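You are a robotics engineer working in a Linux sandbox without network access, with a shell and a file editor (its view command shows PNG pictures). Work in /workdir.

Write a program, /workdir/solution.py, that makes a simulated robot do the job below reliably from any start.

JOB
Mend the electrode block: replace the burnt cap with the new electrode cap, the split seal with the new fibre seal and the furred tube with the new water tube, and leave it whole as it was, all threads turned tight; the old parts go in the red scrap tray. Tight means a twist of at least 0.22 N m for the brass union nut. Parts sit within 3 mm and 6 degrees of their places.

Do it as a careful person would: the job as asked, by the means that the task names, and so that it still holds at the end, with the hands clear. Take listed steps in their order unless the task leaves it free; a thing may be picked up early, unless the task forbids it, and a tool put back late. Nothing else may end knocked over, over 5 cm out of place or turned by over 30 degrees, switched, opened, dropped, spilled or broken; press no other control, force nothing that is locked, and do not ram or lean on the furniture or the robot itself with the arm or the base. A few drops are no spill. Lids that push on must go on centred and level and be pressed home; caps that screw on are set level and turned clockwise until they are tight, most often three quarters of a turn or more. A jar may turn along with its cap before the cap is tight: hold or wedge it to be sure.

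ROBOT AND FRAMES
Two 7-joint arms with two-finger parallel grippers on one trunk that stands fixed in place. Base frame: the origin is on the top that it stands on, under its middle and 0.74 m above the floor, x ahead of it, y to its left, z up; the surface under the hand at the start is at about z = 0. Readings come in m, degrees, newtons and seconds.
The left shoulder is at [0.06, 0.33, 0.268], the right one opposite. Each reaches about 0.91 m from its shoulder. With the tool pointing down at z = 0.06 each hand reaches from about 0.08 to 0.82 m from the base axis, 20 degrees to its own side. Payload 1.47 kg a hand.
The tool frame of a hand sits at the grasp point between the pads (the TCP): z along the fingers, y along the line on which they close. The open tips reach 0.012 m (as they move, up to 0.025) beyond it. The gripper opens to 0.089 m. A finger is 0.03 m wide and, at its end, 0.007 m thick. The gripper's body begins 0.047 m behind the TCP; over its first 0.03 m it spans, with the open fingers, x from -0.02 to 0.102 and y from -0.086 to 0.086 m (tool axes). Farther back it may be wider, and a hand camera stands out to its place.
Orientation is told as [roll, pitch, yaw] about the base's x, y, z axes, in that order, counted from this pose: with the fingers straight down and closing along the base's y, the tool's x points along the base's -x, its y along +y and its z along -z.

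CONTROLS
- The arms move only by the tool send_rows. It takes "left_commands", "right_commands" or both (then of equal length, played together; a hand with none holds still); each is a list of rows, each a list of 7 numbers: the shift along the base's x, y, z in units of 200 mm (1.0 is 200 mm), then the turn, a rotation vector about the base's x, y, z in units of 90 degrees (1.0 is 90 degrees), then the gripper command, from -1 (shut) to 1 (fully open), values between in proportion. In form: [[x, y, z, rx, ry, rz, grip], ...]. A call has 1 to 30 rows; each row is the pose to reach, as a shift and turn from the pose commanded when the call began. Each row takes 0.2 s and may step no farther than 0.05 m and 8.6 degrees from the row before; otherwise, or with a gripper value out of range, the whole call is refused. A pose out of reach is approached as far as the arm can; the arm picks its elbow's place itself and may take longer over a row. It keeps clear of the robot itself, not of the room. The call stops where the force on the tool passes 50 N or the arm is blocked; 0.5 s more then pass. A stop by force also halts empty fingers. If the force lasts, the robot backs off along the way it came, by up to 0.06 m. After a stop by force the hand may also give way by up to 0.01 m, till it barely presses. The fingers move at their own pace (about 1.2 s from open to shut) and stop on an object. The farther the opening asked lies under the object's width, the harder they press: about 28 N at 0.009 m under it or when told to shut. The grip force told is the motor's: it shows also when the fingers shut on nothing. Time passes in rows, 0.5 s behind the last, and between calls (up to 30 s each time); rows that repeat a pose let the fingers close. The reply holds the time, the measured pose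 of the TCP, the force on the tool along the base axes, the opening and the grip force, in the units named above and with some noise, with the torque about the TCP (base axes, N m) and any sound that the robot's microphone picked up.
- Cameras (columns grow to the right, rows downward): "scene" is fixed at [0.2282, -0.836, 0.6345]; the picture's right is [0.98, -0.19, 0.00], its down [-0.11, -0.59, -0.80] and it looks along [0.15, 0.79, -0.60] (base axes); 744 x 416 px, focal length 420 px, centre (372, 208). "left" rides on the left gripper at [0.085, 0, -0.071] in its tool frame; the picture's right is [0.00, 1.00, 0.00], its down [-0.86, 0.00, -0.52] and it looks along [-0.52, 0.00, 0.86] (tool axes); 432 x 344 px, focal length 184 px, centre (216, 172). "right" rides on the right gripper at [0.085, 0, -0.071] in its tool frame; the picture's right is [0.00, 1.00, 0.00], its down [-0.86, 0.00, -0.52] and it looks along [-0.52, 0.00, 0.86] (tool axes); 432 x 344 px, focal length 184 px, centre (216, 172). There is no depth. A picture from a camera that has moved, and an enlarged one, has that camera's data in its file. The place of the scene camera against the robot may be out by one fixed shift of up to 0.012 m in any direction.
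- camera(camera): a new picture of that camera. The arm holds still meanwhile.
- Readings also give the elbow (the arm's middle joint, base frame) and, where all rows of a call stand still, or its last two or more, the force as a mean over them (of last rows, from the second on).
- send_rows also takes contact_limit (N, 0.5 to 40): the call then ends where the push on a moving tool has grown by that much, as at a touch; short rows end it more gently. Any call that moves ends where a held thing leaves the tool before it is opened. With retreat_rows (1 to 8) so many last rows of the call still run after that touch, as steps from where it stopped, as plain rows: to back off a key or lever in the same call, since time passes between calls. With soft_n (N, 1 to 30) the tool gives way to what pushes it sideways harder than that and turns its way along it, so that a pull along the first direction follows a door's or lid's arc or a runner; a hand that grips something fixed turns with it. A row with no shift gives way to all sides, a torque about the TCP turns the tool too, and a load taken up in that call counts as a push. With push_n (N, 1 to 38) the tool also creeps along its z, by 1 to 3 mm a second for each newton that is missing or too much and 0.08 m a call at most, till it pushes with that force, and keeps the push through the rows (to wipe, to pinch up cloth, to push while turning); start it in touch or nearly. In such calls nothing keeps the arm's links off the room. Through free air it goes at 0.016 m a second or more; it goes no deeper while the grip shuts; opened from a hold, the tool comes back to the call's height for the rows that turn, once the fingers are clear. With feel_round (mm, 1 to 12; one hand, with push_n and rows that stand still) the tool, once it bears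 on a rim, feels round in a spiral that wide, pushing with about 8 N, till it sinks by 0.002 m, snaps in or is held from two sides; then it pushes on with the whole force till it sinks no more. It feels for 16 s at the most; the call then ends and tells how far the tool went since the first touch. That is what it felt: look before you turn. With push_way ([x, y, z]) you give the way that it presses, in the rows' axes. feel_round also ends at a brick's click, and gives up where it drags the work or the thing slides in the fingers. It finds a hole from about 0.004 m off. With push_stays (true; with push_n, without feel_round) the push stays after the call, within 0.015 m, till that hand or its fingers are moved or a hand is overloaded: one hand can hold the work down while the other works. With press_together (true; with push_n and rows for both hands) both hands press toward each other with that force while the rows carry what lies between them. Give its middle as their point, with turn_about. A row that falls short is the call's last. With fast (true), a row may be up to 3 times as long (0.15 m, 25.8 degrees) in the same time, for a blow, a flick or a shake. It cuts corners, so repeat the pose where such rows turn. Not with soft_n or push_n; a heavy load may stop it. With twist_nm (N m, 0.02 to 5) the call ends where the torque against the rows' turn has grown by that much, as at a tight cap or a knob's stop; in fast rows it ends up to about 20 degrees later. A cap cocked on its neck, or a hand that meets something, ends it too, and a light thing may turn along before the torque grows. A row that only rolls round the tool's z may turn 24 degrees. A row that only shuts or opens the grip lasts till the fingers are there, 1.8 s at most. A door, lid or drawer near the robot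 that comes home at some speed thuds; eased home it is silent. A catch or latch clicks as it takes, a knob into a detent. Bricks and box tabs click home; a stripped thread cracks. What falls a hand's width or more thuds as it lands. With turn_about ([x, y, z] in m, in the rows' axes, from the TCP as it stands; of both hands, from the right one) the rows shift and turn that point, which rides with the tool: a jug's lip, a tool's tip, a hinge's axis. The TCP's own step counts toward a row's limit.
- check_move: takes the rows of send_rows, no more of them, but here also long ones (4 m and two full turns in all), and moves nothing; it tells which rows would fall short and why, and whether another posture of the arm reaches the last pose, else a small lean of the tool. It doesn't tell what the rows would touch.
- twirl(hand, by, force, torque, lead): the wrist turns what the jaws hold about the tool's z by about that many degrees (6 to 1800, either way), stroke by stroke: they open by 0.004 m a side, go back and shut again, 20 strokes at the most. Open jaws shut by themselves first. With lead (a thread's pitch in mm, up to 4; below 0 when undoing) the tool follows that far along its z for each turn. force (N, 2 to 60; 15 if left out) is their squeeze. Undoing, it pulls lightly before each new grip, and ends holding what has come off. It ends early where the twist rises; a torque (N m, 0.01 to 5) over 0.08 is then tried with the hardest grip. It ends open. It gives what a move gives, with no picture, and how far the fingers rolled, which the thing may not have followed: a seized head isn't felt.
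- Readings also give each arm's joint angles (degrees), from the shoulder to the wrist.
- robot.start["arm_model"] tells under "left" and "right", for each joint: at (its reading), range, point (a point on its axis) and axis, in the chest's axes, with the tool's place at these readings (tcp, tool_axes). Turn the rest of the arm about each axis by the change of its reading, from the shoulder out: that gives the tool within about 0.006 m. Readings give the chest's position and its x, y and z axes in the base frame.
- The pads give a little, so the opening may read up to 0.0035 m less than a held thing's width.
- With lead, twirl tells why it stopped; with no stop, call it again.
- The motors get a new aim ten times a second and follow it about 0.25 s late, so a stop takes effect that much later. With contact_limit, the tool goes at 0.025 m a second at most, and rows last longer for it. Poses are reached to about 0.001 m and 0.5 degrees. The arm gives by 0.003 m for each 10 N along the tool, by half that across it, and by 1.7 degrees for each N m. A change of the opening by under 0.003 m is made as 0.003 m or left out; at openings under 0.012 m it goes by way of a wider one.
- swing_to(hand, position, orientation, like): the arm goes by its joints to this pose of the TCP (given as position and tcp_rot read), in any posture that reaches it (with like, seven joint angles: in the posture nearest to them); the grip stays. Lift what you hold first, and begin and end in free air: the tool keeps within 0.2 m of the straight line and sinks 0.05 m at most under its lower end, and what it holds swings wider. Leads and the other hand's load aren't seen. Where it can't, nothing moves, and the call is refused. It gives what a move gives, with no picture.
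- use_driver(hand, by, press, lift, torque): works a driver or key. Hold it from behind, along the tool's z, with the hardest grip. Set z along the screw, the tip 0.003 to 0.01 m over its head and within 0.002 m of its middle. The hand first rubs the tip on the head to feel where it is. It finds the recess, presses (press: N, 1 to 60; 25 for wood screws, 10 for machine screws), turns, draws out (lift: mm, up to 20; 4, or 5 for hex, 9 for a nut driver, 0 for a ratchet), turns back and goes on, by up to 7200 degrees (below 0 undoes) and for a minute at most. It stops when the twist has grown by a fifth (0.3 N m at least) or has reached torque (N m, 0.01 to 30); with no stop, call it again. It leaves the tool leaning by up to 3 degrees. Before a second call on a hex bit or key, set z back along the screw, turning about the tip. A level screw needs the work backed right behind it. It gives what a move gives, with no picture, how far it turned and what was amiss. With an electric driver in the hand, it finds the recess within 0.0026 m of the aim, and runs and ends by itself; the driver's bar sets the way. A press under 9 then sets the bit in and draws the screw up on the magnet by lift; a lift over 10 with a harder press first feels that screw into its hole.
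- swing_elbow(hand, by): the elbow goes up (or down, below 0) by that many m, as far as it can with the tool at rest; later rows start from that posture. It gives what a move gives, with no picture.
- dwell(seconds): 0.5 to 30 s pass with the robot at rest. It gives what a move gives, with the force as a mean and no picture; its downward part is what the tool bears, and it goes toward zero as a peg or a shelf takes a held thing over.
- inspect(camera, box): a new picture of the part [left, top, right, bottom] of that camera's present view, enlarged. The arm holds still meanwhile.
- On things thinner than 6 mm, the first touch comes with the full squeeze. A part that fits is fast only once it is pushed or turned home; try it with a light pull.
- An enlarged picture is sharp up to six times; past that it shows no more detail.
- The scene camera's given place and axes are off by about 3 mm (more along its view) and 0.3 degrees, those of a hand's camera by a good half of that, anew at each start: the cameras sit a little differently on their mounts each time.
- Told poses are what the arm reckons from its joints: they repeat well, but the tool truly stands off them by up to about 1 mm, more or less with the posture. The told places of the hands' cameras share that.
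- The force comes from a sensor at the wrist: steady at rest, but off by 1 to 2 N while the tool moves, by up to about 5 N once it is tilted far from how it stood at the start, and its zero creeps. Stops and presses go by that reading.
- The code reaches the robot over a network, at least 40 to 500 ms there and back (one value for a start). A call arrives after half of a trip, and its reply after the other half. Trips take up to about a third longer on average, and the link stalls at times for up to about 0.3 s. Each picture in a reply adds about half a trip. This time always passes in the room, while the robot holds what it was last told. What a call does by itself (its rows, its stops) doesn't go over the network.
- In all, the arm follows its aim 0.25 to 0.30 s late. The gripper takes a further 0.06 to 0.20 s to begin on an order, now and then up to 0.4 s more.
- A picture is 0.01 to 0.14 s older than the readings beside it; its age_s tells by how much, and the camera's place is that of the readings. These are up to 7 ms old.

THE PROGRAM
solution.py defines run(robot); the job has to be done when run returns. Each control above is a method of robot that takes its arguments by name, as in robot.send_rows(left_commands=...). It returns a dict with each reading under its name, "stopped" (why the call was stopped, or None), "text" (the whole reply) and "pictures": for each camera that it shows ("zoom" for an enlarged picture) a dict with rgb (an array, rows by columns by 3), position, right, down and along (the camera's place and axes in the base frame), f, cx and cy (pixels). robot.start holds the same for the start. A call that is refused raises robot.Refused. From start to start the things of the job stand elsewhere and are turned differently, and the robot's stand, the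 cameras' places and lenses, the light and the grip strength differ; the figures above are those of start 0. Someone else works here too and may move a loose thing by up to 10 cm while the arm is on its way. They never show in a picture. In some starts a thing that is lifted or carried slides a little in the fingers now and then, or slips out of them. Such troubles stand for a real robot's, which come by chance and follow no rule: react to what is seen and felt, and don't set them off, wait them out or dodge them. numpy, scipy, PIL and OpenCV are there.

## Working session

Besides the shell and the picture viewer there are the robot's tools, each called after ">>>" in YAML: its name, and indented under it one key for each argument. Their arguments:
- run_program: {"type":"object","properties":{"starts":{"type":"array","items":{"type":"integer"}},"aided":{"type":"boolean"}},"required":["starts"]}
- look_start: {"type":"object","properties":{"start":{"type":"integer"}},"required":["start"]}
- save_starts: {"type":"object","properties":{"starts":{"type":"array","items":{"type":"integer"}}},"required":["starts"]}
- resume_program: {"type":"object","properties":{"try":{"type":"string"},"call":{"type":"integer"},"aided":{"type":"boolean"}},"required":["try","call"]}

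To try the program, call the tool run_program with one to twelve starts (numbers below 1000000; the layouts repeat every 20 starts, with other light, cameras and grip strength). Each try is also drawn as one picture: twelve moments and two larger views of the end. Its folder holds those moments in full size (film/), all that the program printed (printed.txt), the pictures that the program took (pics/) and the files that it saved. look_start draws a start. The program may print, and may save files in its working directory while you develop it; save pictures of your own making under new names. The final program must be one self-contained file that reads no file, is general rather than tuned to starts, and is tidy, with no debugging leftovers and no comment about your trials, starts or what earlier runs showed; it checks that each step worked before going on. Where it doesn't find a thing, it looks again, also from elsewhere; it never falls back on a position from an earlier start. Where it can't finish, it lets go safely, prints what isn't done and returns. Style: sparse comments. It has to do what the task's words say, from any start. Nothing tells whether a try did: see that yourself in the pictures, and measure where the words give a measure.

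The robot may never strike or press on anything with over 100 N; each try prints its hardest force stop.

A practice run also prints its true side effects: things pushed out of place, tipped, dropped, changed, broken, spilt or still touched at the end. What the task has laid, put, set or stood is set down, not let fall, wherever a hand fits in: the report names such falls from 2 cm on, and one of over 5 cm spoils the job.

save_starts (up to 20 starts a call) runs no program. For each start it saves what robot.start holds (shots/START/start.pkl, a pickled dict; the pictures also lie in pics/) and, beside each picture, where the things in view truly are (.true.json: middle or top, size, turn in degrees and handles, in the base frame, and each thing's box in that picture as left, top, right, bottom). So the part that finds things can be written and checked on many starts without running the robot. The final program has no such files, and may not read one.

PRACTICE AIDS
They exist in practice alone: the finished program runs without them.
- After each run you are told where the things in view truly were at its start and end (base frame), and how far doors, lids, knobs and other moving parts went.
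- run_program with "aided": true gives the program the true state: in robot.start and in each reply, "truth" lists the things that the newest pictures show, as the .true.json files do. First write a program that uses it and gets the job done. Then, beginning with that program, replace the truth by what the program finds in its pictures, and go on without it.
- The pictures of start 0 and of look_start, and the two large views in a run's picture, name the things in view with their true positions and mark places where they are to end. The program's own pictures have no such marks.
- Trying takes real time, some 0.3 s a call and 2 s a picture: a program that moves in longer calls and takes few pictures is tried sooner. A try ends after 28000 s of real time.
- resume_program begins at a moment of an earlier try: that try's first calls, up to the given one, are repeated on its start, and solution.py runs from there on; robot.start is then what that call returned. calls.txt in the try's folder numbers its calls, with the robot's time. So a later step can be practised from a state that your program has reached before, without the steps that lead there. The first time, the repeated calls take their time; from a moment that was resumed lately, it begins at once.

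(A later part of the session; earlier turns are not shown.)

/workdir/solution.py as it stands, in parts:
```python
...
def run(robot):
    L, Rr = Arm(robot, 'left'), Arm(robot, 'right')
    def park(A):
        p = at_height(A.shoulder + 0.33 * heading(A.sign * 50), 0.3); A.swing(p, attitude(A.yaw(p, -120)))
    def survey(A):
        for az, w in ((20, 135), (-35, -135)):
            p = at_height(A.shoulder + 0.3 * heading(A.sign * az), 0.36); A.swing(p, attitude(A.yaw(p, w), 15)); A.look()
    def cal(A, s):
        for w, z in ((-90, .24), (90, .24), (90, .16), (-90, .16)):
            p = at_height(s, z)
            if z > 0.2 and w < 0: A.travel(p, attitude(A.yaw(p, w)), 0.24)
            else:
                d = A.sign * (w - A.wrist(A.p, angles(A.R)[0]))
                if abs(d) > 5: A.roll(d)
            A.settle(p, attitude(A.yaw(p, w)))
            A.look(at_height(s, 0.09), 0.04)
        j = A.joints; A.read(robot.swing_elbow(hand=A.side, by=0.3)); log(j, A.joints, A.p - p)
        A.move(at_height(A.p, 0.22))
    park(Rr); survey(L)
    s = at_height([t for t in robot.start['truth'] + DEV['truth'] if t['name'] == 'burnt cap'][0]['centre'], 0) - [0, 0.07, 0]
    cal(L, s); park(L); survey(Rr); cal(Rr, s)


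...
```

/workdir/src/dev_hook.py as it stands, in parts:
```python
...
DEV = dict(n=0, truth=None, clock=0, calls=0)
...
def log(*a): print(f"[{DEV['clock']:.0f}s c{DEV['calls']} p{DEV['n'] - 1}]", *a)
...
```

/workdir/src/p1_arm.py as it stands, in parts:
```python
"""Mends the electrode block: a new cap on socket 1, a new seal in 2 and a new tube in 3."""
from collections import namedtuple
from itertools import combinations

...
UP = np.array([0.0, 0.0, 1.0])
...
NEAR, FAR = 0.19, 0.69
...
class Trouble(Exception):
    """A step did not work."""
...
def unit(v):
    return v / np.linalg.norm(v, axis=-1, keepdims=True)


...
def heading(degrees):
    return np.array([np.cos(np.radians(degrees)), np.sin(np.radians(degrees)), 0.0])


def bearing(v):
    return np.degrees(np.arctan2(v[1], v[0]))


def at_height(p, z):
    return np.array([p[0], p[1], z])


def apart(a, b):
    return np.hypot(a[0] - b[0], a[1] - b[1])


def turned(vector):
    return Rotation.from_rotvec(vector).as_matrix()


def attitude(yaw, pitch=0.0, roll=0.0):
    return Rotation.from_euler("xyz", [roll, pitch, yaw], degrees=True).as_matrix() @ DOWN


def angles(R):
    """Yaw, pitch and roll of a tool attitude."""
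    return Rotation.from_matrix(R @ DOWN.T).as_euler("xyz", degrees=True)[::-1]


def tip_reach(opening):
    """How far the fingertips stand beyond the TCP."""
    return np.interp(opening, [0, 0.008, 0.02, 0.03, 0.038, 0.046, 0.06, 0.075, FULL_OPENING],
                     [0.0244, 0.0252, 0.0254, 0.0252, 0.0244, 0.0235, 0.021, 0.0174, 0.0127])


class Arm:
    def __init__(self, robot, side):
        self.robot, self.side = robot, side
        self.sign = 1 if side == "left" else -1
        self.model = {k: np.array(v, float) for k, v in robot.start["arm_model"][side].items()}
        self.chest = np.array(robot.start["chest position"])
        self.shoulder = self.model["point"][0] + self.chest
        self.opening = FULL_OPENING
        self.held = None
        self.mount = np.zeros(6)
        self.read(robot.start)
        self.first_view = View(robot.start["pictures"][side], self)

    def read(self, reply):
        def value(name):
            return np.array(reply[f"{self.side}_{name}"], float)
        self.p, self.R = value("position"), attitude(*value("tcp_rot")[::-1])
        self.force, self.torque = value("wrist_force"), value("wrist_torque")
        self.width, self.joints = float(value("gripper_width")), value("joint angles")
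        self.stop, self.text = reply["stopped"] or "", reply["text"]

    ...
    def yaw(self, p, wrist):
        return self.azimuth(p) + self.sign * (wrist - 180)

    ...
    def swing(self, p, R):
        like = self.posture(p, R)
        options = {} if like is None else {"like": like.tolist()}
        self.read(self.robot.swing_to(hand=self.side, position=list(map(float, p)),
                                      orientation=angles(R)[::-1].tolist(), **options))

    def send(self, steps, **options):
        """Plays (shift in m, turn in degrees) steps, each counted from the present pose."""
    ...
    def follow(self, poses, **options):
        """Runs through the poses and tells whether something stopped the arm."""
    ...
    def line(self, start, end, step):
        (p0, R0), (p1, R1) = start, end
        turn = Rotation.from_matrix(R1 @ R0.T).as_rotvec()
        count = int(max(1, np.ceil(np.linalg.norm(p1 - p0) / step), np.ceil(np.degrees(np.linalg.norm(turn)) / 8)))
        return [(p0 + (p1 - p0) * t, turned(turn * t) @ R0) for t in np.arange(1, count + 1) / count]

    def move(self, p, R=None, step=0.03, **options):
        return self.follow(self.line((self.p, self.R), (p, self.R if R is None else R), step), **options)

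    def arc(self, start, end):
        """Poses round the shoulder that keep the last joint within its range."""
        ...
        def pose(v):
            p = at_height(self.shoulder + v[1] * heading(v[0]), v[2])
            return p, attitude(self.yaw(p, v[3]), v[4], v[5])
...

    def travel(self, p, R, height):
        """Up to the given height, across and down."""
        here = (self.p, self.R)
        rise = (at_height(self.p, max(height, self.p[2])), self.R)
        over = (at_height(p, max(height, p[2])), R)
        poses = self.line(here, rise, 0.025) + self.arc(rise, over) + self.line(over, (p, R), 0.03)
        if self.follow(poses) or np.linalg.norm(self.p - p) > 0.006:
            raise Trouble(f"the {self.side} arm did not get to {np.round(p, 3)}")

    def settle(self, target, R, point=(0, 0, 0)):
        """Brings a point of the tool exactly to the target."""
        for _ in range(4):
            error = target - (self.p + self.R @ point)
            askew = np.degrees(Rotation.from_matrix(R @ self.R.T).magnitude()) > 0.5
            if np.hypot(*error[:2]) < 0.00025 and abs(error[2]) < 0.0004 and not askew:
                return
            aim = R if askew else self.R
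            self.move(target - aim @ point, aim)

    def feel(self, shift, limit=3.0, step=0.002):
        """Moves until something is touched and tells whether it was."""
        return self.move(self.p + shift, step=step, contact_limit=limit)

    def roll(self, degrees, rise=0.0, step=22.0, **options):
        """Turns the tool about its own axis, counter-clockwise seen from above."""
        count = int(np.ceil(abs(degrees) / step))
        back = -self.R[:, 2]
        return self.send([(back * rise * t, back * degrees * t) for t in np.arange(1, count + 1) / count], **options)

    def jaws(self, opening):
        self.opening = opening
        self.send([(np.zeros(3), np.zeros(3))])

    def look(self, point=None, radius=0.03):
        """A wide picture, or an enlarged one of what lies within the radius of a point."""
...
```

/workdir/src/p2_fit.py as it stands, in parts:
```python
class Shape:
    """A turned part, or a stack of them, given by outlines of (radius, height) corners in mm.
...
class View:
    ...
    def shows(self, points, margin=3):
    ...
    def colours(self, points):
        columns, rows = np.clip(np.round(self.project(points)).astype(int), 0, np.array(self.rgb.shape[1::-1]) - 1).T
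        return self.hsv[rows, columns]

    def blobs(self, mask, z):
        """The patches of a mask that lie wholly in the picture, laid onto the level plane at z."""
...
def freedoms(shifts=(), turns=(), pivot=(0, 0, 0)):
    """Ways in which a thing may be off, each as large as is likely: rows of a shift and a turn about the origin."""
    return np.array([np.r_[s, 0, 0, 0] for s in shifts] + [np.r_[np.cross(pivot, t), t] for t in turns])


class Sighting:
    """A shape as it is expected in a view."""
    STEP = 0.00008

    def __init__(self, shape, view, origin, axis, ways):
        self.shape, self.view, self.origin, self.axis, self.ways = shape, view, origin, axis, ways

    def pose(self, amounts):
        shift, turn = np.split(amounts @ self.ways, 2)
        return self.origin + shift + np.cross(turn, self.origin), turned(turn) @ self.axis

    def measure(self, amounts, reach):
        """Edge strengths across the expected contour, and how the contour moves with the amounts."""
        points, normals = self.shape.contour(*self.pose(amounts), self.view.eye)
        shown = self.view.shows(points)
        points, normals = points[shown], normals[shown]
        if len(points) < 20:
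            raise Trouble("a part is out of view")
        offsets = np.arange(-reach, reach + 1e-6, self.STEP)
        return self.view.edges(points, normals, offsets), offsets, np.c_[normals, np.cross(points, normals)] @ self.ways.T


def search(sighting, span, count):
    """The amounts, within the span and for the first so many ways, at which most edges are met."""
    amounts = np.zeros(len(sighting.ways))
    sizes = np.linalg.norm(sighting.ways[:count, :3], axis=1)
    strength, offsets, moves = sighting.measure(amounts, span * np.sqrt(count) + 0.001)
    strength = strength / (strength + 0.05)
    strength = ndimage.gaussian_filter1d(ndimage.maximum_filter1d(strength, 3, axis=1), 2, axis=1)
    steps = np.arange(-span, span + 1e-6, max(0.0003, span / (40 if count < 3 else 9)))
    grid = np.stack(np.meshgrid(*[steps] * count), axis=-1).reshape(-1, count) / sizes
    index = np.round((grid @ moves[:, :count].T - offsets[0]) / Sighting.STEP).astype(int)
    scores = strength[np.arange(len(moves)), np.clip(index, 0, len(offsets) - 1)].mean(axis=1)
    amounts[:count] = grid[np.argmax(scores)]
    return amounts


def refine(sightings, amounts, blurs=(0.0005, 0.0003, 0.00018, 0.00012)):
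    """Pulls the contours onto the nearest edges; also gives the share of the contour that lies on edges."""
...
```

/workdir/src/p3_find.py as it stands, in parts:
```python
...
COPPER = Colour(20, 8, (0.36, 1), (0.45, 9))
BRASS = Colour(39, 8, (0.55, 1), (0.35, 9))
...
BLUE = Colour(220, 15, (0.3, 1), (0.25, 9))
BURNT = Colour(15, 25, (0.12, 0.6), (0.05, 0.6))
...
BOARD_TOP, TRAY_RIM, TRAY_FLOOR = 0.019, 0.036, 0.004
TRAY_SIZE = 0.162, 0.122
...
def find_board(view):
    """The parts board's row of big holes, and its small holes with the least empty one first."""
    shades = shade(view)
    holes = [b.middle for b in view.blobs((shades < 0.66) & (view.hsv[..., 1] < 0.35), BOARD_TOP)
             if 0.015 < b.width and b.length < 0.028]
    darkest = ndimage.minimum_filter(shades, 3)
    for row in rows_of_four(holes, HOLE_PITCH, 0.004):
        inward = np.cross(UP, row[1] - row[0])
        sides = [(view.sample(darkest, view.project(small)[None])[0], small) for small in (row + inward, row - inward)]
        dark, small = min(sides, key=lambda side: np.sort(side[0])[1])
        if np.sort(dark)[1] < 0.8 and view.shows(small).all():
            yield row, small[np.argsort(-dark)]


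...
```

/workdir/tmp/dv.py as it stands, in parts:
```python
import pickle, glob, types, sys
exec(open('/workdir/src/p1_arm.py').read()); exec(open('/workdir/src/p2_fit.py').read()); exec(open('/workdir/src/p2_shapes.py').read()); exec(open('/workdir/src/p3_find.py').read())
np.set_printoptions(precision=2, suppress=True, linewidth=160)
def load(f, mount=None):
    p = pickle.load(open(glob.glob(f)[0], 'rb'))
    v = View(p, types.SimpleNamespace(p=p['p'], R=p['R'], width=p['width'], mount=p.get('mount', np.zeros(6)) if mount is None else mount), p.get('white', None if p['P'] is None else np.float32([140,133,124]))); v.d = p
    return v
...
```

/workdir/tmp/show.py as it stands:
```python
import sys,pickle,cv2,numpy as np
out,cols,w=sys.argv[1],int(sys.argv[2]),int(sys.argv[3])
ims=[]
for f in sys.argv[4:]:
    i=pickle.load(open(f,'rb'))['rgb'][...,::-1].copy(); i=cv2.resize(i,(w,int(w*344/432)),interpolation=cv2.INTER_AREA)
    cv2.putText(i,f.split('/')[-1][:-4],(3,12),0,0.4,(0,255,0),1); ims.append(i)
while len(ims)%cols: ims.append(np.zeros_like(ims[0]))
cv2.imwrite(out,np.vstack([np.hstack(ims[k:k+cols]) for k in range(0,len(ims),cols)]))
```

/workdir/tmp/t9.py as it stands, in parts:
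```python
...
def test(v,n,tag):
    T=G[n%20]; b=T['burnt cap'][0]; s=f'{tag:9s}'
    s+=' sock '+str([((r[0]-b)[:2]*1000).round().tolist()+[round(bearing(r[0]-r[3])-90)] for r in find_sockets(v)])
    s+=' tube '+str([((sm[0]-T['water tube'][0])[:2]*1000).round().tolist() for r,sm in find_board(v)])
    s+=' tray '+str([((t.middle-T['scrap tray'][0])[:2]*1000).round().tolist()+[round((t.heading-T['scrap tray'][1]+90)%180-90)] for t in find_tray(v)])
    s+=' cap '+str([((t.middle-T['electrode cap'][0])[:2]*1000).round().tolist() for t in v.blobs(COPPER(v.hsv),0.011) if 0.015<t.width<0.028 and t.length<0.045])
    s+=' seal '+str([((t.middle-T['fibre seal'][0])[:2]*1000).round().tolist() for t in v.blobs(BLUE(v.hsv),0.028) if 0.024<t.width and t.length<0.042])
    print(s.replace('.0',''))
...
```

```bash
cd /workdir && python - <<'EOF'
s=open('/workdir/src/p2_fit.py').read()
s=s.replace('''    """A shape as it is expected in a view."""
    STEP = 0.00008

    def __init__(self, shape, view, origin, axis, ways):
        self.shape, self.view, self.origin, self.axis, self.ways = shape, view, origin, axis, ways
''','''    """A shape as it is expected in a view; what lies under the floor is hidden."""
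    STEP = 0.00008

    def __init__(self, shape, view, origin, axis, ways, floor=-1.0):
        self.shape, self.view, self.origin, self.axis, self.ways, self.floor = shape, view, origin, axis, ways, floor
''')
s=s.replace("shown = self.view.shows(points)\n        points, normals","shown = self.view.shows(points) & (points[:, 2] > self.floor)\n        points, normals")
s=s.replace('''    sizes = np.linalg.norm(sighting.ways[:count, :3], axis=1)
    strength, offsets, moves = sighting.measure(amounts, span * np.sqrt(count) + 0.001)
''','''    strength, offsets, moves = sighting.measure(amounts, span * np.sqrt(count) + 0.001)
    sizes = np.abs(moves[:, :count]).max(axis=0)
''')
s=s.replace("strength = ndimage.gaussian_filter1d(ndimage.maximum_filter1d(strength, 3, axis=1), 2, axis=1)\n    steps = np.arange(-span, span + 1e-6, max(0.0003, span / (40 if count < 3 else 9)))",
"steps = np.arange(-span, span + 1e-6, max(0.0003, span / (40 if count < 3 else 12)))\n    strength = ndimage.gaussian_filter1d(ndimage.maximum_filter1d(strength, 3, axis=1), 2, axis=1)")
open('/workdir/src/p2_fit.py','w').write(s)

s=open('/workdir/src/p1_arm.py').read()
old=s[s.index("    def travel(self"):s.index("    def settle(self")]
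new='''    def lean(self, p):
        """The tilt that lets the tool reach a point close to its own base or far from it."""
        degrees = np.interp(self.radius(p), [0.09, NEAR, FAR, 0.82], [26, 0, 0, -30])
        return turned(heading(self.azimuth(p) + 90) * np.radians(degrees))

    def aloft(self, p):
        """The point over p from which the hand and its load pass above everything."""
        hang = (self.R @ self.grasp[0])[2] if self.held else 0.0
        radius = np.clip(self.radius(p), NEAR + 0.01, FAR + 0.01)
        return at_height(self.shoulder + radius * heading(self.azimuth(p)), max(p[2], 0.152 + max(-hang, 0.026)))

    def travel(self, p, R):
        here, rise, over = (self.p, self.R), (self.aloft(self.p), self.R), (self.aloft(p), R)
        if apart(p, self.p) < 0.02 and Rotation.from_matrix(R @ self.R.T).magnitude() < 0.3:
            poses = self.line(here, (p, R), 0.025)
        else:
            poses = self.line(here, rise, 0.025) + self.arc(rise, over) + self.line(over, (p, R), 0.03)
        if self.follow(poses) or np.linalg.norm(self.p - p) > 0.006:
            raise Trouble(f"the {self.side} arm did not get to {np.round(p, 3)}")

'''
s=s.replace(old,new)
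s=s.replace('''    def jaws(self, opening):''','''    def roll_to(self, wrist):
        degrees = self.sign * (wrist - self.wrist(self.p, angles(self.R)[0]))
        if abs(degrees) > 1:
            self.roll(degrees)

    def jaws(self, opening):''')
s=s.replace("        self.held = None\n        self.mount","        self.held, self.grasp = None, None\n        self.mount")
open('/workdir/src/p1_arm.py','w').write(s)
EOF
cat > src/p2_shapes.py <<'EOF'


def raised(outline, height):
    return [(c[0], c[1] + height, *c[2:]) for c in outline]


CAP_OUTLINE = [(7, 0), (9.2, 0, 0), (10, 0.8), (10, 9), (10, 12, 0), (0, 12), (0, 9), (7, 9, 0)]
SHANK_OUTLINE = [(6, 0), (8.6, 0, 0), (9.4, 0.8), (9.4, 18, 0), (13.2, 18, 0), (14, 18.8), (14, 21.2), (13.2, 22),
                 (10, 22), (10, 57.2), (9.2, 58, 0), (0, 58), (0, 40), (6, 40, 0)]
NUT_OUTLINE = [(16, 0), (18.9, 0), (18.9, 22), (12, 22), (11, 21), (11, 17), (16, 17, 0)]
SEAL_OUTLINE = [(11.2, 0), (14.2, 0), (15, 0.8), (15, 3.2), (14.2, 4), (11.2, 4), (10.3, 3.1), (10.3, 0.9)]
TUBE_OUTLINE = [(2.5, 0), (4, 0), (4, 52), (2.5, 52)]

SEAT = {"tube": 0.030, "shank": 0.048, "nut": 0.054, "seal": 0.062, "cap": 0.106}

CAP = Shape([CAP_OUTLINE], dome=(10, 12))
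SHANK = Shape([SHANK_OUTLINE, raised(CAP_OUTLINE, 58)], dome=(10, 70))
NUT, SEAL, TUBE = Shape([NUT_OUTLINE]), Shape([SEAL_OUTLINE]), Shape([TUBE_OUTLINE])
HOLE = Shape([[(10.25, 0), (20, 0, 0), (20, -9, 0), (10.26, -9, 0)]])
ELECTRODE = Shape([raised(NUT_OUTLINE, 54), raised(SHANK_OUTLINE, 48), raised(CAP_OUTLINE, 106)], dome=(10, 118),
                  screens=[[(0, 46), (15, 46), (15, 66), (0, 66)]])
EOF
cat >> src/p3_find.py <<'EOF'


class Part:
    """Its grip is how far over its underside the fingertips end; its origin is the middle of that underside."""

    def __init__(self, name, shape, colour, width, grip, squeeze=0.0, origin=None):
        self.name, self.shape, self.colour = name, shape, colour
        self.width, self.grip, self.squeeze = width, grip, squeeze
        self.origin, self.axis = origin, UP


class Bench:
    """What stands on the table, as rounded boxes: middle, heading, half length, half width, rounding and top."""

    def __init__(self, sockets, holes, small_holes, tray):
        self.sockets, self.holes, self.small_holes, self.tray = sockets, holes, small_holes, tray
        self.inward = unit(small_holes.mean(axis=0) - holes.mean(axis=0))
        self.standing = []

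    def fixtures(self):
        block, row = self.sockets.mean(axis=0), bearing(self.sockets[0] - self.sockets[3])
        solids = [(block - 0.008 * heading(row - 90), row, 0.163, 0.054, 0, 0.012), (block, row, 0.137, 0.03, 0, 0.046),
                  (block + 0.04 * heading(row - 90), row, 0.08, 0.022, 0, 0.04),
                  (self.holes.mean(axis=0) + 0.09 * self.inward, bearing(self.inward), 0.125, 0.12, 0, BOARD_TOP),
                  (np.zeros(3), 0, 0, 0, 0.03, 1.0), (np.zeros(3), 0, 0, 0, 0.06, 0.05)]
        solids += [(socket, 0, 0, 0, *size) for socket in self.sockets for size in ((0.019, 0.076), (0.01, 0.128))]
        for k in range(4):
            along = self.tray.heading + 90 * k
            solids.append((self.tray.middle + heading(along) * TRAY_SIZE[k % 2] / 2, along + 90,
                           TRAY_SIZE[1 - k % 2] / 2, 0, 0.003, TRAY_RIM))
        return solids + [(part.origin, 0, 0, 0, part.shape.radius, part.origin[2] + part.shape.high)
                         for part in self.standing if part.origin is not None]

    def distances(self, points):
        """From each point to each solid."""
        found = []
        for middle, along, length, width, rounding, top in self.fixtures():
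            local = np.abs((points - middle) @ np.transpose([heading(along), heading(along + 90)]))
            aside = np.linalg.norm(np.maximum(local - [length, width], 0), axis=-1) - rounding
            found.append(np.hypot(np.maximum(aside, 0), np.maximum(points[..., 2] - top, 0)))
        return np.stack(found, axis=-1)

    def crowding(self, p, R, opening):
        """How close the hand comes to things, the table and the signs that lean at the back."""
        tip, side = tip_reach(opening), opening / 2
        balls = [(x, y * s, z, r) for s in (-1, 1) for x, y, z, r in (
            (-0.01, side + 0.004, tip - 0.005, 0.005), (0.01, side + 0.004, tip - 0.005, 0.005),
            (0, side + 0.008, tip - 0.028, 0.012), (0, side + 0.016, -0.025, 0.018), (0, side + 0.02, -0.06, 0.024),
            (0, 0.02, -0.095, 0.04), (0.08, 0.006, -0.071, 0.025), (0, 0, -0.16, 0.05), (0, 0, -0.25, 0.055))]
        balls = np.array(balls)
        middles = p + balls[:, :3] @ R.T
        back = max(self.sockets[:, 0].max() + 0.11, p[0] + 0.035) + 0.4 * middles[:, 2] - middles[:, 0]
        room = np.c_[self.distances(middles), back, middles[:, 2]] - balls[:, 3:]
        return np.sum(np.maximum(0.02 - room, 0) ** 2) / 0.02 ** 2

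    def free_spot(self, arm, near):
        """A bare place on the table in front of the block."""
        x, y = np.meshgrid(np.arange(0.15, self.sockets[:, 0].min() - 0.08, 0.01), np.arange(-0.5, 0.5, 0.01))
        spots = np.c_[x.ravel(), y.ravel(), 0 * x.ravel()]
        room = np.minimum(self.distances(spots).min(axis=1), np.hypot(*(spots - self.tray.middle)[:, :2].T) - 0.06)
        reach = np.hypot(*(spots - arm.shoulder)[:, :2].T)
        cost = np.hypot(*(spots - near)[:, :2].T) + 20 * np.maximum(0.055 - room, 0) + 9 * (np.abs(reach - 0.45) > 0.19)
        return spots[np.argmin(cost)]

    def patches(self, view, part, z):
        """Where something of the part's colour and size lies in the open, the nearest to the robot first."""
        found = []
        for blob in view.blobs(part.colour(view.hsv), z + part.shape.high / 2):
            sight = blob.middle + np.outer(np.linspace(0.025, 0.3, 40), unit(view.eye - blob.middle))
            if (0.75 < blob.width / part.width < 1.45 and blob.length < 1.6 * part.width + part.shape.high
                    and blob.middle[0] < self.sockets[:, 0].max() + 0.24 and self.distances(sight).min() > 0.002):
                found.append(at_height(blob.middle, z))
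        return sorted(found, key=lambda p: p[0])
EOF
cat > src/p4_job.py <<'EOF'


LOOKOUTS = [(20, 0.30, 135, 15), (-35, 0.34, -135, 10), (-55, 0.46, -135, 8), (-20, 0.44, -135, 8),
            (-65, 0.30, 0, 0), (-10, 0.30, 0, 0), (45, 0.30, 0, 0)]
HOPS = [(x, 0) for x in (0.8, -0.8, 1.6, -1.6)] + [
    (r * np.cos(a), r * np.sin(a)) for r, n in ((0.9, 6), (1.7, 12)) for a in np.arange(n) * 2 * np.pi / n if abs(np.sin(a)) > 0.1
] + [(x, 0) for x in (2.4, -2.4, 3.2, -3.2)]
THREAD_PITCH, STROKE = 0.002, 300


class Job:
    def __init__(self, robot):
        self.robot = robot
        self.left, self.right = Arm(robot, "left"), Arm(robot, "right")
        self.arm, self.bench = self.right, None
        self.views, self.scrapped = [], []
        self.todo = ["the burnt cap is not replaced", "the split seal is not replaced", "the furred tube is not replaced"]

    def park(self):
        arm = self.arm
        if arm.p[2] < 0.2:
            arm.move(at_height(arm.aloft(arm.p), 0.21))
        p = at_height(arm.shoulder + 0.33 * heading(arm.sign * 50), 0.3)
        arm.swing(p, attitude(arm.yaw(p, -120)))

    def use(self, arm):
        if arm is not self.arm:
            self.park()
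        self.arm = arm
        return arm

    def look_round(self, arms, lookouts=LOOKOUTS):
        for arm in arms:
            self.use(arm)
            for azimuth, radius, wrist, pitch in lookouts:
                if arm.p[2] < 0.2:
                    arm.move(at_height(arm.aloft(arm.p), 0.21))
                p = at_height(arm.shoulder + radius * heading(arm.sign * azimuth), 0.36)
                arm.swing(p, attitude(arm.yaw(p, wrist), pitch))
                self.views.insert(0, arm.look())
                yield self.views[0]

    def seek(self, find, name, views, arms):
        """The first find in these views, or else in new ones from all round."""
        for view in chain(list(views), self.look_round(arms)):
            for found in find(view):
                return found
        raise Trouble(f"the {name} was not found")

    def overlook(self, point):
        arm = self.arm
        radius = arm.radius(point)
        radius, wrist = (max(radius + 0.05, 0.23), 0) if radius < 0.3 else (min(radius - 0.05, 0.62), -135)
        p = at_height(arm.shoulder + radius * heading(arm.azimuth(point)), 0.22)
        arm.travel(p, attitude(arm.yaw(p, wrist)))
        return arm.look()

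    def survey(self):
        both = (self.left, self.right)
        list(self.look_round(both, LOOKOUTS[:2]))
        sockets = self.seek(find_sockets, "electrode block", self.views, both)
        holes, small_holes = self.seek(find_board, "parts board", self.views, both)
        self.bench = Bench(sockets, holes, small_holes, self.seek(find_tray, "scrap tray", self.views, both[::-1]))
        log('bench', sockets[0], holes[0], small_holes[0], self.bench.tray)  # dev

    def calibrate(self):
        """Learns how the hand's camera sits by viewing one electrode from opposite sides and two heights."""
        arm, socket = self.arm, self.bench.sockets[1]
        sightings = []
        arm.opening = 0.06
        arm.travel(at_height(socket, 0.24), attitude(arm.yaw(socket, 90)))
        for wrist, z in ((90, 0.24), (-90, 0.24), (-90, 0.16), (90, 0.16)):
            arm.roll_to(wrist)
            if abs(arm.p[2] - z) > 0.01:
                arm.move(at_height(socket, z))
            view = arm.look(socket + UP * 0.09, 0.05)
            mount = freedoms(-0.002 * arm.R.T, -0.004 * arm.R.T, view.eye)
            sightings.append(Sighting(ELECTRODE, view, socket, UP, np.vstack([freedoms(np.diag([0.01, 0.01, 0.0003])), mount])))
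        start = np.mean([search(s, 0.014, 2) for s in sightings], axis=0)
        amounts, quality = refine(sightings, start, (0.0012, 0.0012, 0.0008, 0.0005, 0.0003, 0.00018, 0.00012))
        log('calibrate', arm.side, amounts[:3] * [10, 10, .3], amounts[3:6] * 2, amounts[6:] * 0.23, quality)  # dev
        if quality < 0.3:
            raise Trouble("the electrodes could not be measured")
        arm.mount = arm.mount + amounts[3:] * np.repeat([0.002, 0.004], 3)
        self.bench.sockets += (sightings[0].pose(amounts)[0] - socket) * [1, 1, 0]

    def stance(self, point, grasp=(np.zeros(3), -UP), across=None):
        """The attitude with most room in which a part held like this stands upright at the point."""
        arm = self.arm
        origin, axis = grasp
        tilt = np.cross(axis, -UP)
        upright = turned(tilt * np.arccos(np.clip(-axis[2], -1, 1)) / max(np.linalg.norm(tilt), 1e-9))

        def cost(wrist):
            R = arm.lean(point) @ attitude(arm.yaw(point, wrist)) @ upright
            askew = 0 if across is None else 20 * (R[:, 1] @ across) ** 2
            return self.bench.crowding(point - R @ origin, R, arm.opening) + askew + abs(wrist + 120) / 1000, wrist, R
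        widest = 30 if arm.radius(point) < NEAR - 0.005 else 135
        return min(map(cost, range(-widest, widest + 1, 15)))[2]

    def locate(self, shape, origin, span=0.006, floor=-1.0, sway=0.0, both_sides=False):
        """Fits an upright shape near the origin; a view from the other side too cancels errors of height."""
        arm = self.arm
        middle, size = origin + UP * (max(shape.low, floor - origin[2]) + shape.high) / 2, shape.radius + span + 0.004
        size += 0.3 * (shape.high - shape.low)
        views = [arm.look(middle, size)]
        if both_sides:
            wrist = arm.wrist(arm.p, angles(arm.R)[0])
            arm.roll_to(np.clip(wrist - np.copysign(180, wrist), -140, 140))
            views.append(arm.look(middle, size))
            arm.roll_to(wrist)
        ways = freedoms(np.diag([0.01, 0.01, 0.001 if both_sides else 0.0003]), sway * np.eye(3)[:2], origin)
        sightings = [Sighting(shape, view, origin, UP, ways, floor) for view in views]
        amounts, quality = refine(sightings, np.mean([search(s, span, 2) for s in sightings], axis=0))
        log('locate', arm.side, sightings[0].pose(amounts)[0] * 1000, 'off', (sightings[0].pose(amounts)[0] - origin) * 1000, np.degrees(sightings[0].pose(amounts)[1][:2]), 'q', round(quality, 2))  # dev
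        return Fit(*sightings[0].pose(amounts), quality, views[0])

    def hover(self, part, across=None):
        arm = self.arm
        arm.opening = part.width + 0.016
        R = self.stance(part.origin, (UP * (part.grip + tip_reach(part.width)), -UP), across)
        arm.travel(part.origin + UP * part.grip - R[:, 2] * (tip_reach(part.width) + 0.06), R)
        return R

    def measure_socket(self, socket):
        self.hover(Part("electrode", ELECTRODE, COPPER, 0.038, 0.082, origin=socket))
        fit = self.locate(ELECTRODE, socket, both_sides=True)
        if fit.quality < 0.3:
            raise Trouble("an electrode could not be measured")
        return fit.origin

    def regard(self):
        """Measures how the held part sits in the fingers."""
        arm, part = self.arm, self.arm.held
        origin, axis = arm.p + arm.R @ arm.grasp[0], arm.R @ arm.grasp[1]
        view = arm.look(origin + axis * part.shape.high / 2, part.shape.radius + 0.4 * part.shape.high + 0.008)
        x, y, z = arm.R.T
        ways = freedoms([0.003 * x, 0.003 * z, 0.0005 * y], [0.06 * y, 0.01 * x], arm.p + 0.018 * z)[[0, 1, 3, 2, 4]]
        sighting = Sighting(part.shape, view, origin, axis, ways)
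        amounts, quality = refine([sighting], search(sighting, 0.005, 2))
        origin, axis = sighting.pose(amounts)
        seen = arm.R.T @ (origin - arm.p), arm.R.T @ axis
        log('regard', part.name, 'nominal', arm.grasp[0] * 1000, np.degrees(arm.grasp[1][:2]), 'seen', seen[0] * 1000, np.degrees(seen[1][:2]), 'q', round(quality, 2), 'w', arm.width)  # dev
        return seen, quality

    def grip(self, part, R):
        """Goes down round the measured part and takes hold of it."""
        arm = self.arm
        p = part.origin + part.axis * part.grip - R[:, 2] * tip_reach(part.width)
        arm.settle(p - R[:, 2] * np.linalg.norm(arm.p - p), R)
        clear = part.shape.high - part.grip + 0.006
        arm.move(p - R[:, 2] * clear, R)
        if arm.move(p, R, step=0.005, contact_limit=6):
            raise Trouble(f"the fingers met something at the {part.name}")
        arm.settle(p, R)
        arm.jaws(part.squeeze)
        if not -0.0045 < arm.width - part.width < 0.0015:
            raise Trouble(f"the {part.name} is not between the fingers")
        self.hold(part)

    def hold(self, part):
        arm = self.arm
        arm.held = part
        arm.grasp = arm.R.T @ (part.origin - arm.p) * [1, 0, 1], unit(arm.R.T @ part.axis * [1, 0, 1])
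        seen, _ = self.regard()
        self.first_seen = seen
        part.origin = None

    def let_go(self):
        arm, part = self.arm, self.arm.held
        part.origin, part.axis = arm.p + arm.R @ arm.grasp[0], UP
        arm.held = None
        arm.jaws(part.width + 0.012)

    def poise(self, seat, height, exact=True):
        """Carries the held part till it hangs upright at that height over its seat."""
        arm = self.arm
        R = self.stance(seat, arm.grasp)
        arm.travel(seat + UP * (height + 0.015) - R @ arm.grasp[0], R)
        seen, _ = self.regard()
        arm.grasp = tuple(nominal + now - first for nominal, now, first in zip(arm.grasp, seen, self.first_seen))
        self.first_seen = seen
        if exact:
            arm.settle(seat + UP * height, self.stance(seat, arm.grasp), arm.grasp[0])

    def underside(self):
        return self.arm.p + self.arm.R @ self.arm.grasp[0]

    def insert(self, seat, height, slack, limit=3.0):
        """Lowers the held part into its seat; where it lands on a rim, it tries again a little aside."""
        arm = self.arm
        self.poise(seat, height)
        R, rest = arm.R, arm.force
        for hop in HOPS:
            touched = arm.feel(UP * (seat[2] - 0.004 - self.underside()[2]), limit, step=0.003)
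            gap = self.underside()[2] - seat[2]
            log('insert', arm.held.name, touched, (self.underside() - seat) * 1000, arm.force - rest)  # dev
            if gap < slack:
                return
            arm.move(arm.p + UP * 0.002)
            aside = (R[:, :2] @ hop) * [0.001, 0.001, 0]
            arm.settle(seat + aside + UP * (gap + 0.002), R, arm.grasp[0])
        raise Trouble(f"the {arm.held.name} does not go in")

    def set_down(self, spot):
        arm = self.arm
        self.poise(spot, 0.004, exact=False)
        arm.move(arm.p + UP * (spot[2] + 0.005 - self.underside()[2]))
        arm.feel(-UP * 0.012)
        log('set down', (self.underside() - spot) * 1000)  # dev
        part = arm.held
        self.let_go()
        part.origin[2] = spot[2]

    def scrap(self):
        arm = self.arm
        tray = self.bench.tray = self.seek(find_tray, "scrap tray", [self.overlook(self.bench.tray.middle)], [arm])
        along = heading(tray.heading)
        along = along * np.sign(along[1])
        self.set_down(at_height(tray.middle + along * 0.04 * (len(self.scrapped) - 1), TRAY_FLOOR))
        self.scrapped.append(True)

    def fetch(self, part, z, arms, across=None):
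        """Finds a loose part, wherever it stands by now, and grips it."""
        def guesses():
            if part.origin is not None:
                yield part.origin, True
            for view in chain(list(self.views) if part.origin is None else [], [None], self.look_round(arms)):
                for guess in self.bench.patches(view or self.arm.look(), part, z):
                    yield guess, False
        for guess, sure in guesses():
            arm = self.use(min(arms, key=lambda arm: arm.radius(guess)))
            if not sure:
                near = [p for p in self.bench.patches(self.overlook(guess), part, z) if apart(p, guess) < 0.02]
                if not near:
                    continue
                guess = near[0]
            part.origin = guess
            for _ in range(3):
                R = self.hover(part, across)
                fit = self.locate(part.shape, part.origin, span=0.01)
                if fit.quality < 0.45:
                    break
                off, part.origin = apart(fit.origin, part.origin), fit.origin
                if off < 0.005:
                    return self.grip(part, R)
        raise Trouble(f"the {part.name} was not found")

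    def change_cap(self):
        arm = self.use(self.right)
        self.calibrate()
        index = int(np.argmax([sum(BURNT(view.colours(socket[None] + UP * 0.118))[0] for view in self.views) for socket in self.bench.sockets]))
        socket = self.measure_socket(self.bench.sockets[index])
        burnt = Part("burnt cap", CAP, BURNT, 0.02, 0.002, origin=socket + UP * SEAT["cap"])
        self.grip(burnt, self.hover(burnt))
        arm.move(arm.p + UP * 0.018, step=0.004)
        self.scrap()
        arm = self.use(self.left)
        self.calibrate()
        socket = self.measure_socket(self.bench.sockets[index])
        cap = Part("new cap", CAP, COPPER, 0.02, 0.002)
        self.fetch(cap, 0.0, [self.left])
        self.insert(socket + UP * SEAT["cap"], 0.011, 0.004, limit=6)
        self.let_go()
        arm.travel(socket + UP * 0.162, self.stance(socket + UP * 0.155))
        arm.jaws(0)
        arm.feel(-UP * 0.014, step=0.001)
        log('cap top', arm.p[2] - socket[2])  # dev
        arm.send([(np.zeros(3), np.zeros(3))] * 12, push_n=22, soft_n=2)
        arm.move(arm.p + UP * 0.015)
        arm.settle(socket + UP * 0.158, arm.R)
        arm.feel(-UP * 0.01, step=0.001)
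        log('cap top', arm.p[2] - socket[2])  # dev
        self.todo.pop(0)

    def unscrew(self, nut):
        arm = self.arm
        seat = nut.origin
        p = seat + UP * (nut.grip + tip_reach(nut.width))
        arm.opening = 0.05
        arm.travel(at_height(p, 0.16), attitude(arm.yaw(p, -STROKE / 2)))
        arm.move(p)
        for stroke in range(8):
            arm.roll_to(-STROKE / 2)
            arm.settle(at_height(p, max(p[2], arm.p[2])), attitude(angles(arm.R)[0]))
            arm.jaws(0)
            arm.roll(STROKE, rise=THREAD_PITCH * STROKE / 360)
            log('undo', stroke, arm.force, arm.torque, arm.width, arm.joints)  # dev
            if stroke >= 3:
                here = arm.p
                if not arm.feel(UP * 0.006, 4):
                    nut.origin = arm.p - UP * (nut.grip + tip_reach(nut.width))
                    nut.origin[:2] = seat[:2]
                    return self.hold(nut)
                arm.move(here)
            arm.jaws(0.048)
        raise Trouble("the nut does not come off")

    def tighten(self, socket):
        arm = self.arm
        p = socket + UP * 0.0882
        for stroke in range(8):
            arm.roll_to(STROKE / 2)
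            arm.settle(p, attitude(angles(arm.R)[0]))
            rest = arm.torque[2]
            arm.jaws(0.0335)
            stopped = arm.roll(-STROKE, rise=-THREAD_PITCH * STROKE / 360, twist_nm=0.08)
            log('screw', stroke, stopped, arm.wrist(arm.p, angles(arm.R)[0]), arm.force, arm.torque, arm.width, DEV['reply']['left_grip_force'])  # dev
            if stopped:
                arm.jaws(0)
                twists = []
                while len(twists) < 20 and arm.wrist(arm.p, angles(arm.R)[0]) > -165 and max(twists, default=0) < 0.31:
                    arm.roll(-1.5)
                    twists.append(arm.torque[2] - rest)
                log('twists', np.array(twists))  # dev
                if max(twists, default=0) > 0.27:
                    return arm.jaws(0.05)
            arm.jaws(0.048)
        raise Trouble("the nut does not get tight")

    def centre_seal(self, socket):
        """Pinches the seal across the way that it is off, till the shank can pass it."""
        arm = self.arm
        seal = Part("seal", SEAL, BLUE, 0.03, 0.001, origin=socket + UP * SEAT["seal"])
        for _ in range(4):
            self.hover(seal)
            off = self.locate(SEAL, seal.origin).origin - seal.origin
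            if np.hypot(*off[:2]) < 0.0006:
                return
            R = self.hover(seal, np.cross(UP, unit(off * [1, 1, 0])))
            p = seal.origin + UP * (seal.grip + tip_reach(seal.width))
            arm.move(p, R)
            arm.settle(p, R)
            arm.jaws(0.026)
            arm.jaws(0.04)

    def service(self, index):
        arm, bench = self.use(self.left), self.bench
        socket = self.measure_socket(bench.sockets[index])
        hole = min(bench.holes, key=lambda hole: apart(hole, socket))
        self.hover(Part("hole", HOLE, None, 0.02, 0.035, origin=hole))
        hole = self.locate(HOLE, hole, span=0.008, both_sides=True).origin
        nut = Part("nut", NUT, BRASS, 0.038, 0.008, origin=socket + UP * SEAT["nut"])
        self.unscrew(nut)
        self.set_down(bench.free_spot(arm, socket))
        shank = Part("shank", SHANK, COPPER, 0.02, 0.0346, origin=socket + UP * SEAT["shank"])
        self.grip(shank, self.hover(shank))
        arm.move(arm.p + UP * 0.04, step=0.01)
        self.insert(hole - UP * 0.013, 0.016, 0.005)
        self.let_go()
        arm = self.use(self.right)
        if index == 1:
            old = Part("split seal", SEAL, BURNT, 0.03, 0.0008, 0.025, origin=bench.sockets[index] + UP * SEAT["seal"])
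        else:
            old = Part("furred tube", TUBE, BURNT, 0.008, 0.038, origin=bench.sockets[index] + UP * SEAT["tube"])
        R = self.hover(old)
        old.origin = self.locate(old.shape, old.origin, floor=0.052).origin
        self.grip(old, R)
        arm.move(arm.p + UP * 0.04, step=0.01)
        self.scrap()
        arm = self.use(self.left)
        if index == 1:
            self.fetch(Part("new seal", SEAL, BLUE, 0.03, 0.0008, 0.025), 0.026, [arm], bench.inward)
            self.insert(socket + UP * SEAT["seal"], 0.023, 0.003, limit=2)
        else:
            tube = Part("new tube", TUBE, None, 0.008, 0.038, origin=at_height(bench.small_holes[0], 0.006))
            R = self.hover(tube)
            fit = self.locate(TUBE, tube.origin, span=0.008, floor=BOARD_TOP, sway=0.02, both_sides=True)
            tube.origin, tube.axis = fit.origin, fit.axis
            self.grip(tube, R)
            arm.move(arm.p + UP * 0.02, step=0.01)
            self.insert(socket + UP * SEAT["tube"], 0.038, 0.005, limit=2)
        self.let_go()
        self.centre_seal(socket)
        R = self.hover(shank)
        shank.origin = self.locate(SHANK, shank.origin, floor=0.024, both_sides=True).origin
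        self.grip(shank, R)
        arm.move(arm.p + UP * 0.02, step=0.01)
        self.insert(socket + UP * SEAT["shank"], 0.037, 0.003)
        self.let_go()
        self.fetch(nut, 0.0, [arm])
        self.insert(socket + UP * (SEAT["nut"] + 0.0065), 0.07, 0.003)
        self.let_go()
        self.tighten(socket)
        self.todo.pop(0)

    def mend(self):
        self.survey()
        self.change_cap()
        for index in (1, 2):
            self.service(index)


def run(robot):
    job = Job(robot)
    try:
        job.mend()
    except Trouble as trouble:
        print(f"Stopped: {trouble}; {'; '.join(job.todo)}.")
        log(job.arm.p, job.arm.width, job.arm.text.split('\n')[0][:200])  # dev
        job.arm.held = None  # dev
        job.arm.look()  # dev
        robot.dwell(seconds=2)  # dev
        job.overlook(job.arm.p)  # dev
    job.park()
EOF
sed -i 's/^from itertools import combinations/from itertools import chain, combinations/; s/^Blob = namedtuple.*/&\nFit = namedtuple("Fit", "origin axis quality view")/' src/p1_arm.py
cat > build.sh <<'EOF'
#!/bin/sh
# build.sh [dev]: joins the parts into solution.py
cd /workdir
if [ "$1" = dev ]; then cat src/p1_arm.py src/p2_fit.py src/p2_shapes.py src/p3_find.py src/p4_job.py $2 src/dev_hook.py > solution.py
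else cat src/p1_arm.py src/p2_fit.py src/p2_shapes.py src/p3_find.py src/p4_job.py | grep -v '# dev$' > solution.py; fi
python -m pyflakes solution.py 2>/dev/null || python -m py_compile solution.py
EOF
chmod +x build.sh; ./build.sh dev
```

```text
(no output)
```

>>> run_program:
  starts: [22]
  aided: true

```text
start 22: the program ran to its end; ended at 352 s after 184 calls; force stops 0; side effects: none; picture: runs/017_start22/film.png
truly, at the start (base frame, m): electrode shank middle [0.4, 0.105, 0.081], turned -90.0 degrees; fibre seal middle [0.3, 0.35, 0.028], turned -86.0 degrees; electrode shank middle [0.4, 0.035, 0.081], turned -90.0 degrees; water tube middle [0.426, 0.299, 0.032], turned -86.0 degrees; electrode shank middle [0.4, -0.035, 0.081], turned -90.0 degrees; electrode shank middle [0.4, -0.105, 0.081], turned -90.0 degrees; brass union nut middle [0.4, 0.105, 0.065], turned -90.0 degrees; electrode cap middle [0.197, 0.367, 0.011], turned 102.0 degrees; brass union nut middle [0.4, 0.035, 0.065], turned -90.0 degrees; electrode cap middle [0.4, 0.035, 0.117], turned -90.0 degrees; brass union nut middle [0.4, -0.035, 0.065], turned -90.0 degrees; electrode cap middle [0.4, -0.035, 0.117], turned -90.0 degrees; brass union nut middle [0.4, -0.105, 0.065], turned -90.0 degrees; electrode cap middle [0.4, -0.105, 0.117], turned -90.0 degrees; burnt cap middle [0.4, 0.105, 0.117], turned -90.0 degrees; scrap tray top [0.307, -0.291, 0.004], turned -110.0 degrees
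truly, at the end (base frame, m): electrode shank middle [0.4, 0.105, 0.081], turned -90.0 degrees; water tube middle [0.4, 0.035, 0.056], turned -90.0 degrees; fibre seal middle [0.3, 0.35, 0.028], turned -86.0 degrees; electrode shank middle [0.49, 0.244, 0.04], turned -136.0 degrees; water tube middle [0.426, 0.299, 0.032], turned -86.0 degrees; electrode shank middle [0.4, -0.035, 0.081], turned -90.0 degrees; electrode shank middle [0.4, -0.105, 0.081], turned -90.0 degrees; brass union nut middle [0.4, 0.105, 0.065], turned -90.0 degrees; electrode cap middle [0.4, 0.105, 0.117], turned -171.0 degrees; brass union nut middle [0.281, 0.04, 0.011], turned 109.0 degrees; brass union nut middle [0.4, -0.035, 0.065], turned -90.0 degrees; electrode cap middle [0.4, -0.035, 0.117], turned -90.0 degrees; brass union nut middle [0.4, -0.105, 0.065], turned -90.0 degrees; electrode cap middle [0.4, -0.105, 0.117], turned -90.0 degrees; burnt cap middle [0.296, -0.328, 0.015], turned -157.0 degrees; split seal middle [0.4, 0.035, 0.064], turned -89.0 degrees
 c37 p10] send_rows ['heard: pop']
[92s c41 p12] regard burnt cap nominal [ 0.04 -0.   28.14] [0.1 0. ] seen [ 2.88 -0.07 26.1 ] [-2.27  0.05] q 0.71 w 0.0196
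[95s c43 p12] set down [0.07 0.93 0.33]
[115s c54 p16] calibrate left [-0.44  2.32 -0.04] [ 2.08 -1.25 -1.57] [ 0.1  -0.12  0.01] 0.5253980288097043
[129s c59 p18] locate left [399.46 105.12  -0.31] off [-1.1   2.21 -0.31] [0. 0.] q 0.46
[138s c63 p20] locate left [196.02 367.19   0.1 ] off [-1.7  -0.62  0.1 ] [0. 0.] q 0.66
[149s c72 p21] regard new cap nominal [ 0.03  0.   28.33] [-12.11   0.  ] seen [ 0.37 -0.42 29.62] [-11.91   0.08] q 0.66 w 0.0199
[155s c74 p22] regard new cap nominal [ 0.03  0.   28.33] [-12.11   0.  ] seen [ 1.19 -0.38 29.72] [-12.58   0.04] q 0.69 w 0.0199
[161s c79 p22] insert new cap True [ 0.04 -0.36  1.31] [0.5 0.1 1. ]
[176s c84 p22] cap top 0.15370784086631603
[180s c85 p22] send_rows ['heard: snap']
[188s c91 p22] cap top 0.152607840866316
[196s c96 p24] locate left [399.25  35.2   -0.33] off [-0.61  2.29 -0.33] [0. 0.] q 0.55
[205s c101 p26] locate left [489.45 243.88  17.8 ] off [-1.09 -1.71 -1.2 ] [0. 0.] q 0.54
[220s c109 p26] undo 0 [-0.3 -0.7 -0.4] [-0.14  0.02 -0.03] 0.0372 [ 61.    9.4 -20.1 131.5   5.   40.  146.8]
[234s c117 p26] undo 1 [ 1.7 -3.  -0.4] [ 0.    0.01 -0.03] 0.0381 [ 59.5   8.7 -18.5 132.    4.2  39.5 146.7]
[250s c125 p26] undo 2 [ 0.1 -0.3 -0.3] [ 0.01  0.06 -0.03] 0.0381 [ 59.5   8.6 -18.5 131.8   4.   39.9 147.4]
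[263s c131 p26] undo 3 [ 0.2 -0.8 -1.7] [0.   0.02 0.  ] 0.0372 [ 58.5   8.4 -17.7 131.6   4.4  40.5 146.2]
[264s c133 p27] regard nut nominal [-0.46 -0.   32.4 ] [-0.1 -0. ] seen [-0.08 -0.38 32.13] [-0.81  0.12] q 0.61 w 0.0372
[276s c136 p28] regard nut nominal [-0.46 -0.   32.4 ] [-0.1 -0. ] seen [-0.96  0.79 32.52] [0.26 0.09] q 0.83 w 0.0372
[279s c138 p28] set down [ 1.5   1.56 -0.48]
[299s c152 p29] regard shank nominal [-0.11  0.   60.42] [-0.1 -0. ] seen [ 0.74  0.13 58.64] [-0.89  0.08] q 0.54 w 0.0199
[305s c155 p30] regard shank nominal [-0.11  0.   60.42] [-0.1 -0. ] seen [ 2.37  0.49 58.03] [-1.84 -0.01] q 0.61 w 0.0199
[311s c160 p30] insert shank True [ 0.13 -0.02 12.07] [ 0.3 -0.1 -0.1]
[315s c163 p30] insert shank True [-0.54 -0.55  1.57] [ 0.2 -0.1 -0.1]
[329s c168 p31] locate right [399.79  34.34  61.96] off [-0.07  1.43 -0.04] [0. 0.] q 0.54
Stopped: the split seal is not between the fingers; the split seal is not replaced; the furred tube is not replaced.
[343s c179 p31] [0.4  0.04 0.09] 0.0249 clock: 342.6
```

```bash
cd /workdir && head -8 runs/017_start22/printed.txt; python - <<'EOF'
import pickle,glob
p=pickle.load(open('/workdir/runs/017_start22/030_regard.pkl','rb')); print(p['truth'][:3]); print(p.keys())
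EOF
python tmp/show.py tmp/a.png 5 330 runs/017_start22/0{10,11,12,19,20,21,22,25,27,28,29,30,31,32,33}*.pkl
```

```text
[33s c10 p3] bench [0.4 0.1 0. ] [0.48 0.43 0.02] [0.43 0.3  0.02] Blob(middle=array([ 0.31, -0.29,  0.03]), length=np.float64(0.17214851432396042), width=np.float64(0.13050420933319198), heading=69.91596984863281)
[49s c18 p7] calibrate right [ 3.43  0.98 -0.08] [-1.16 -1.25 -3.  ] [-0.05  0.14  0.02] 0.4943353474320242
[62s c23 p9] locate right [400.45 103.74  -0.54] off [-0.11  0.89 -0.54] [0. 0.] q 0.51
[79s c36 p10] regard burnt cap nominal [ 0.04 -0.   28.14] [0.1 0. ] seen [ 1.81 -0.21 26.65] [-2.25  0.06] q 0.61 w 0.0196
[81s c37 p10] send_rows ['heard: pop']
[92s c41 p12] regard burnt cap nominal [ 0.04 -0.   28.14] [0.1 0. ] seen [ 2.88 -0.07 26.1 ] [-2.27  0.05] q 0.71 w 0.0196
[95s c43 p12] set down [0.07 0.93 0.33]
[115s c54 p16] calibrate left [-0.44  2.32 -0.04] [ 2.08 -1.25 -1.57] [ 0.1  -0.12  0.01] 0.5253980288097043
[{'name': 'electrode shank', 'centre': [0.4, 0.105, 0.081], 'size': [0.028, 0.028, 0.067], 'yaw': -90.0, 'tilt': 0, 'foot_top_z': [0.048, 0.115]}, {'name': 'fibre seal', 'centre': [0.3, 0.35, 0.028], 'size': [0.03, 0.03, 0.004], 'yaw': -86.0, 'tilt': 0, 'foot_top_z': [0.026, 0.03]}, {'name': 'electrode shank', 'centre': [0.489, 0.244, 0.07], 'size': [0.028, 0.028, 0.067], 'yaw': -135.0, 'tilt': 1, 'foot_top_z': [0.036, 0.104]}]
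dict_keys(['position', 'right', 'down', 'along', 'f', 'cx', 'cy', 'age_s', 'rgb', 'name', 'side', 'p', 'R', 'width', 'truth', 'P', 'joints', 'mount', 'white', 'held', 'call'])
```

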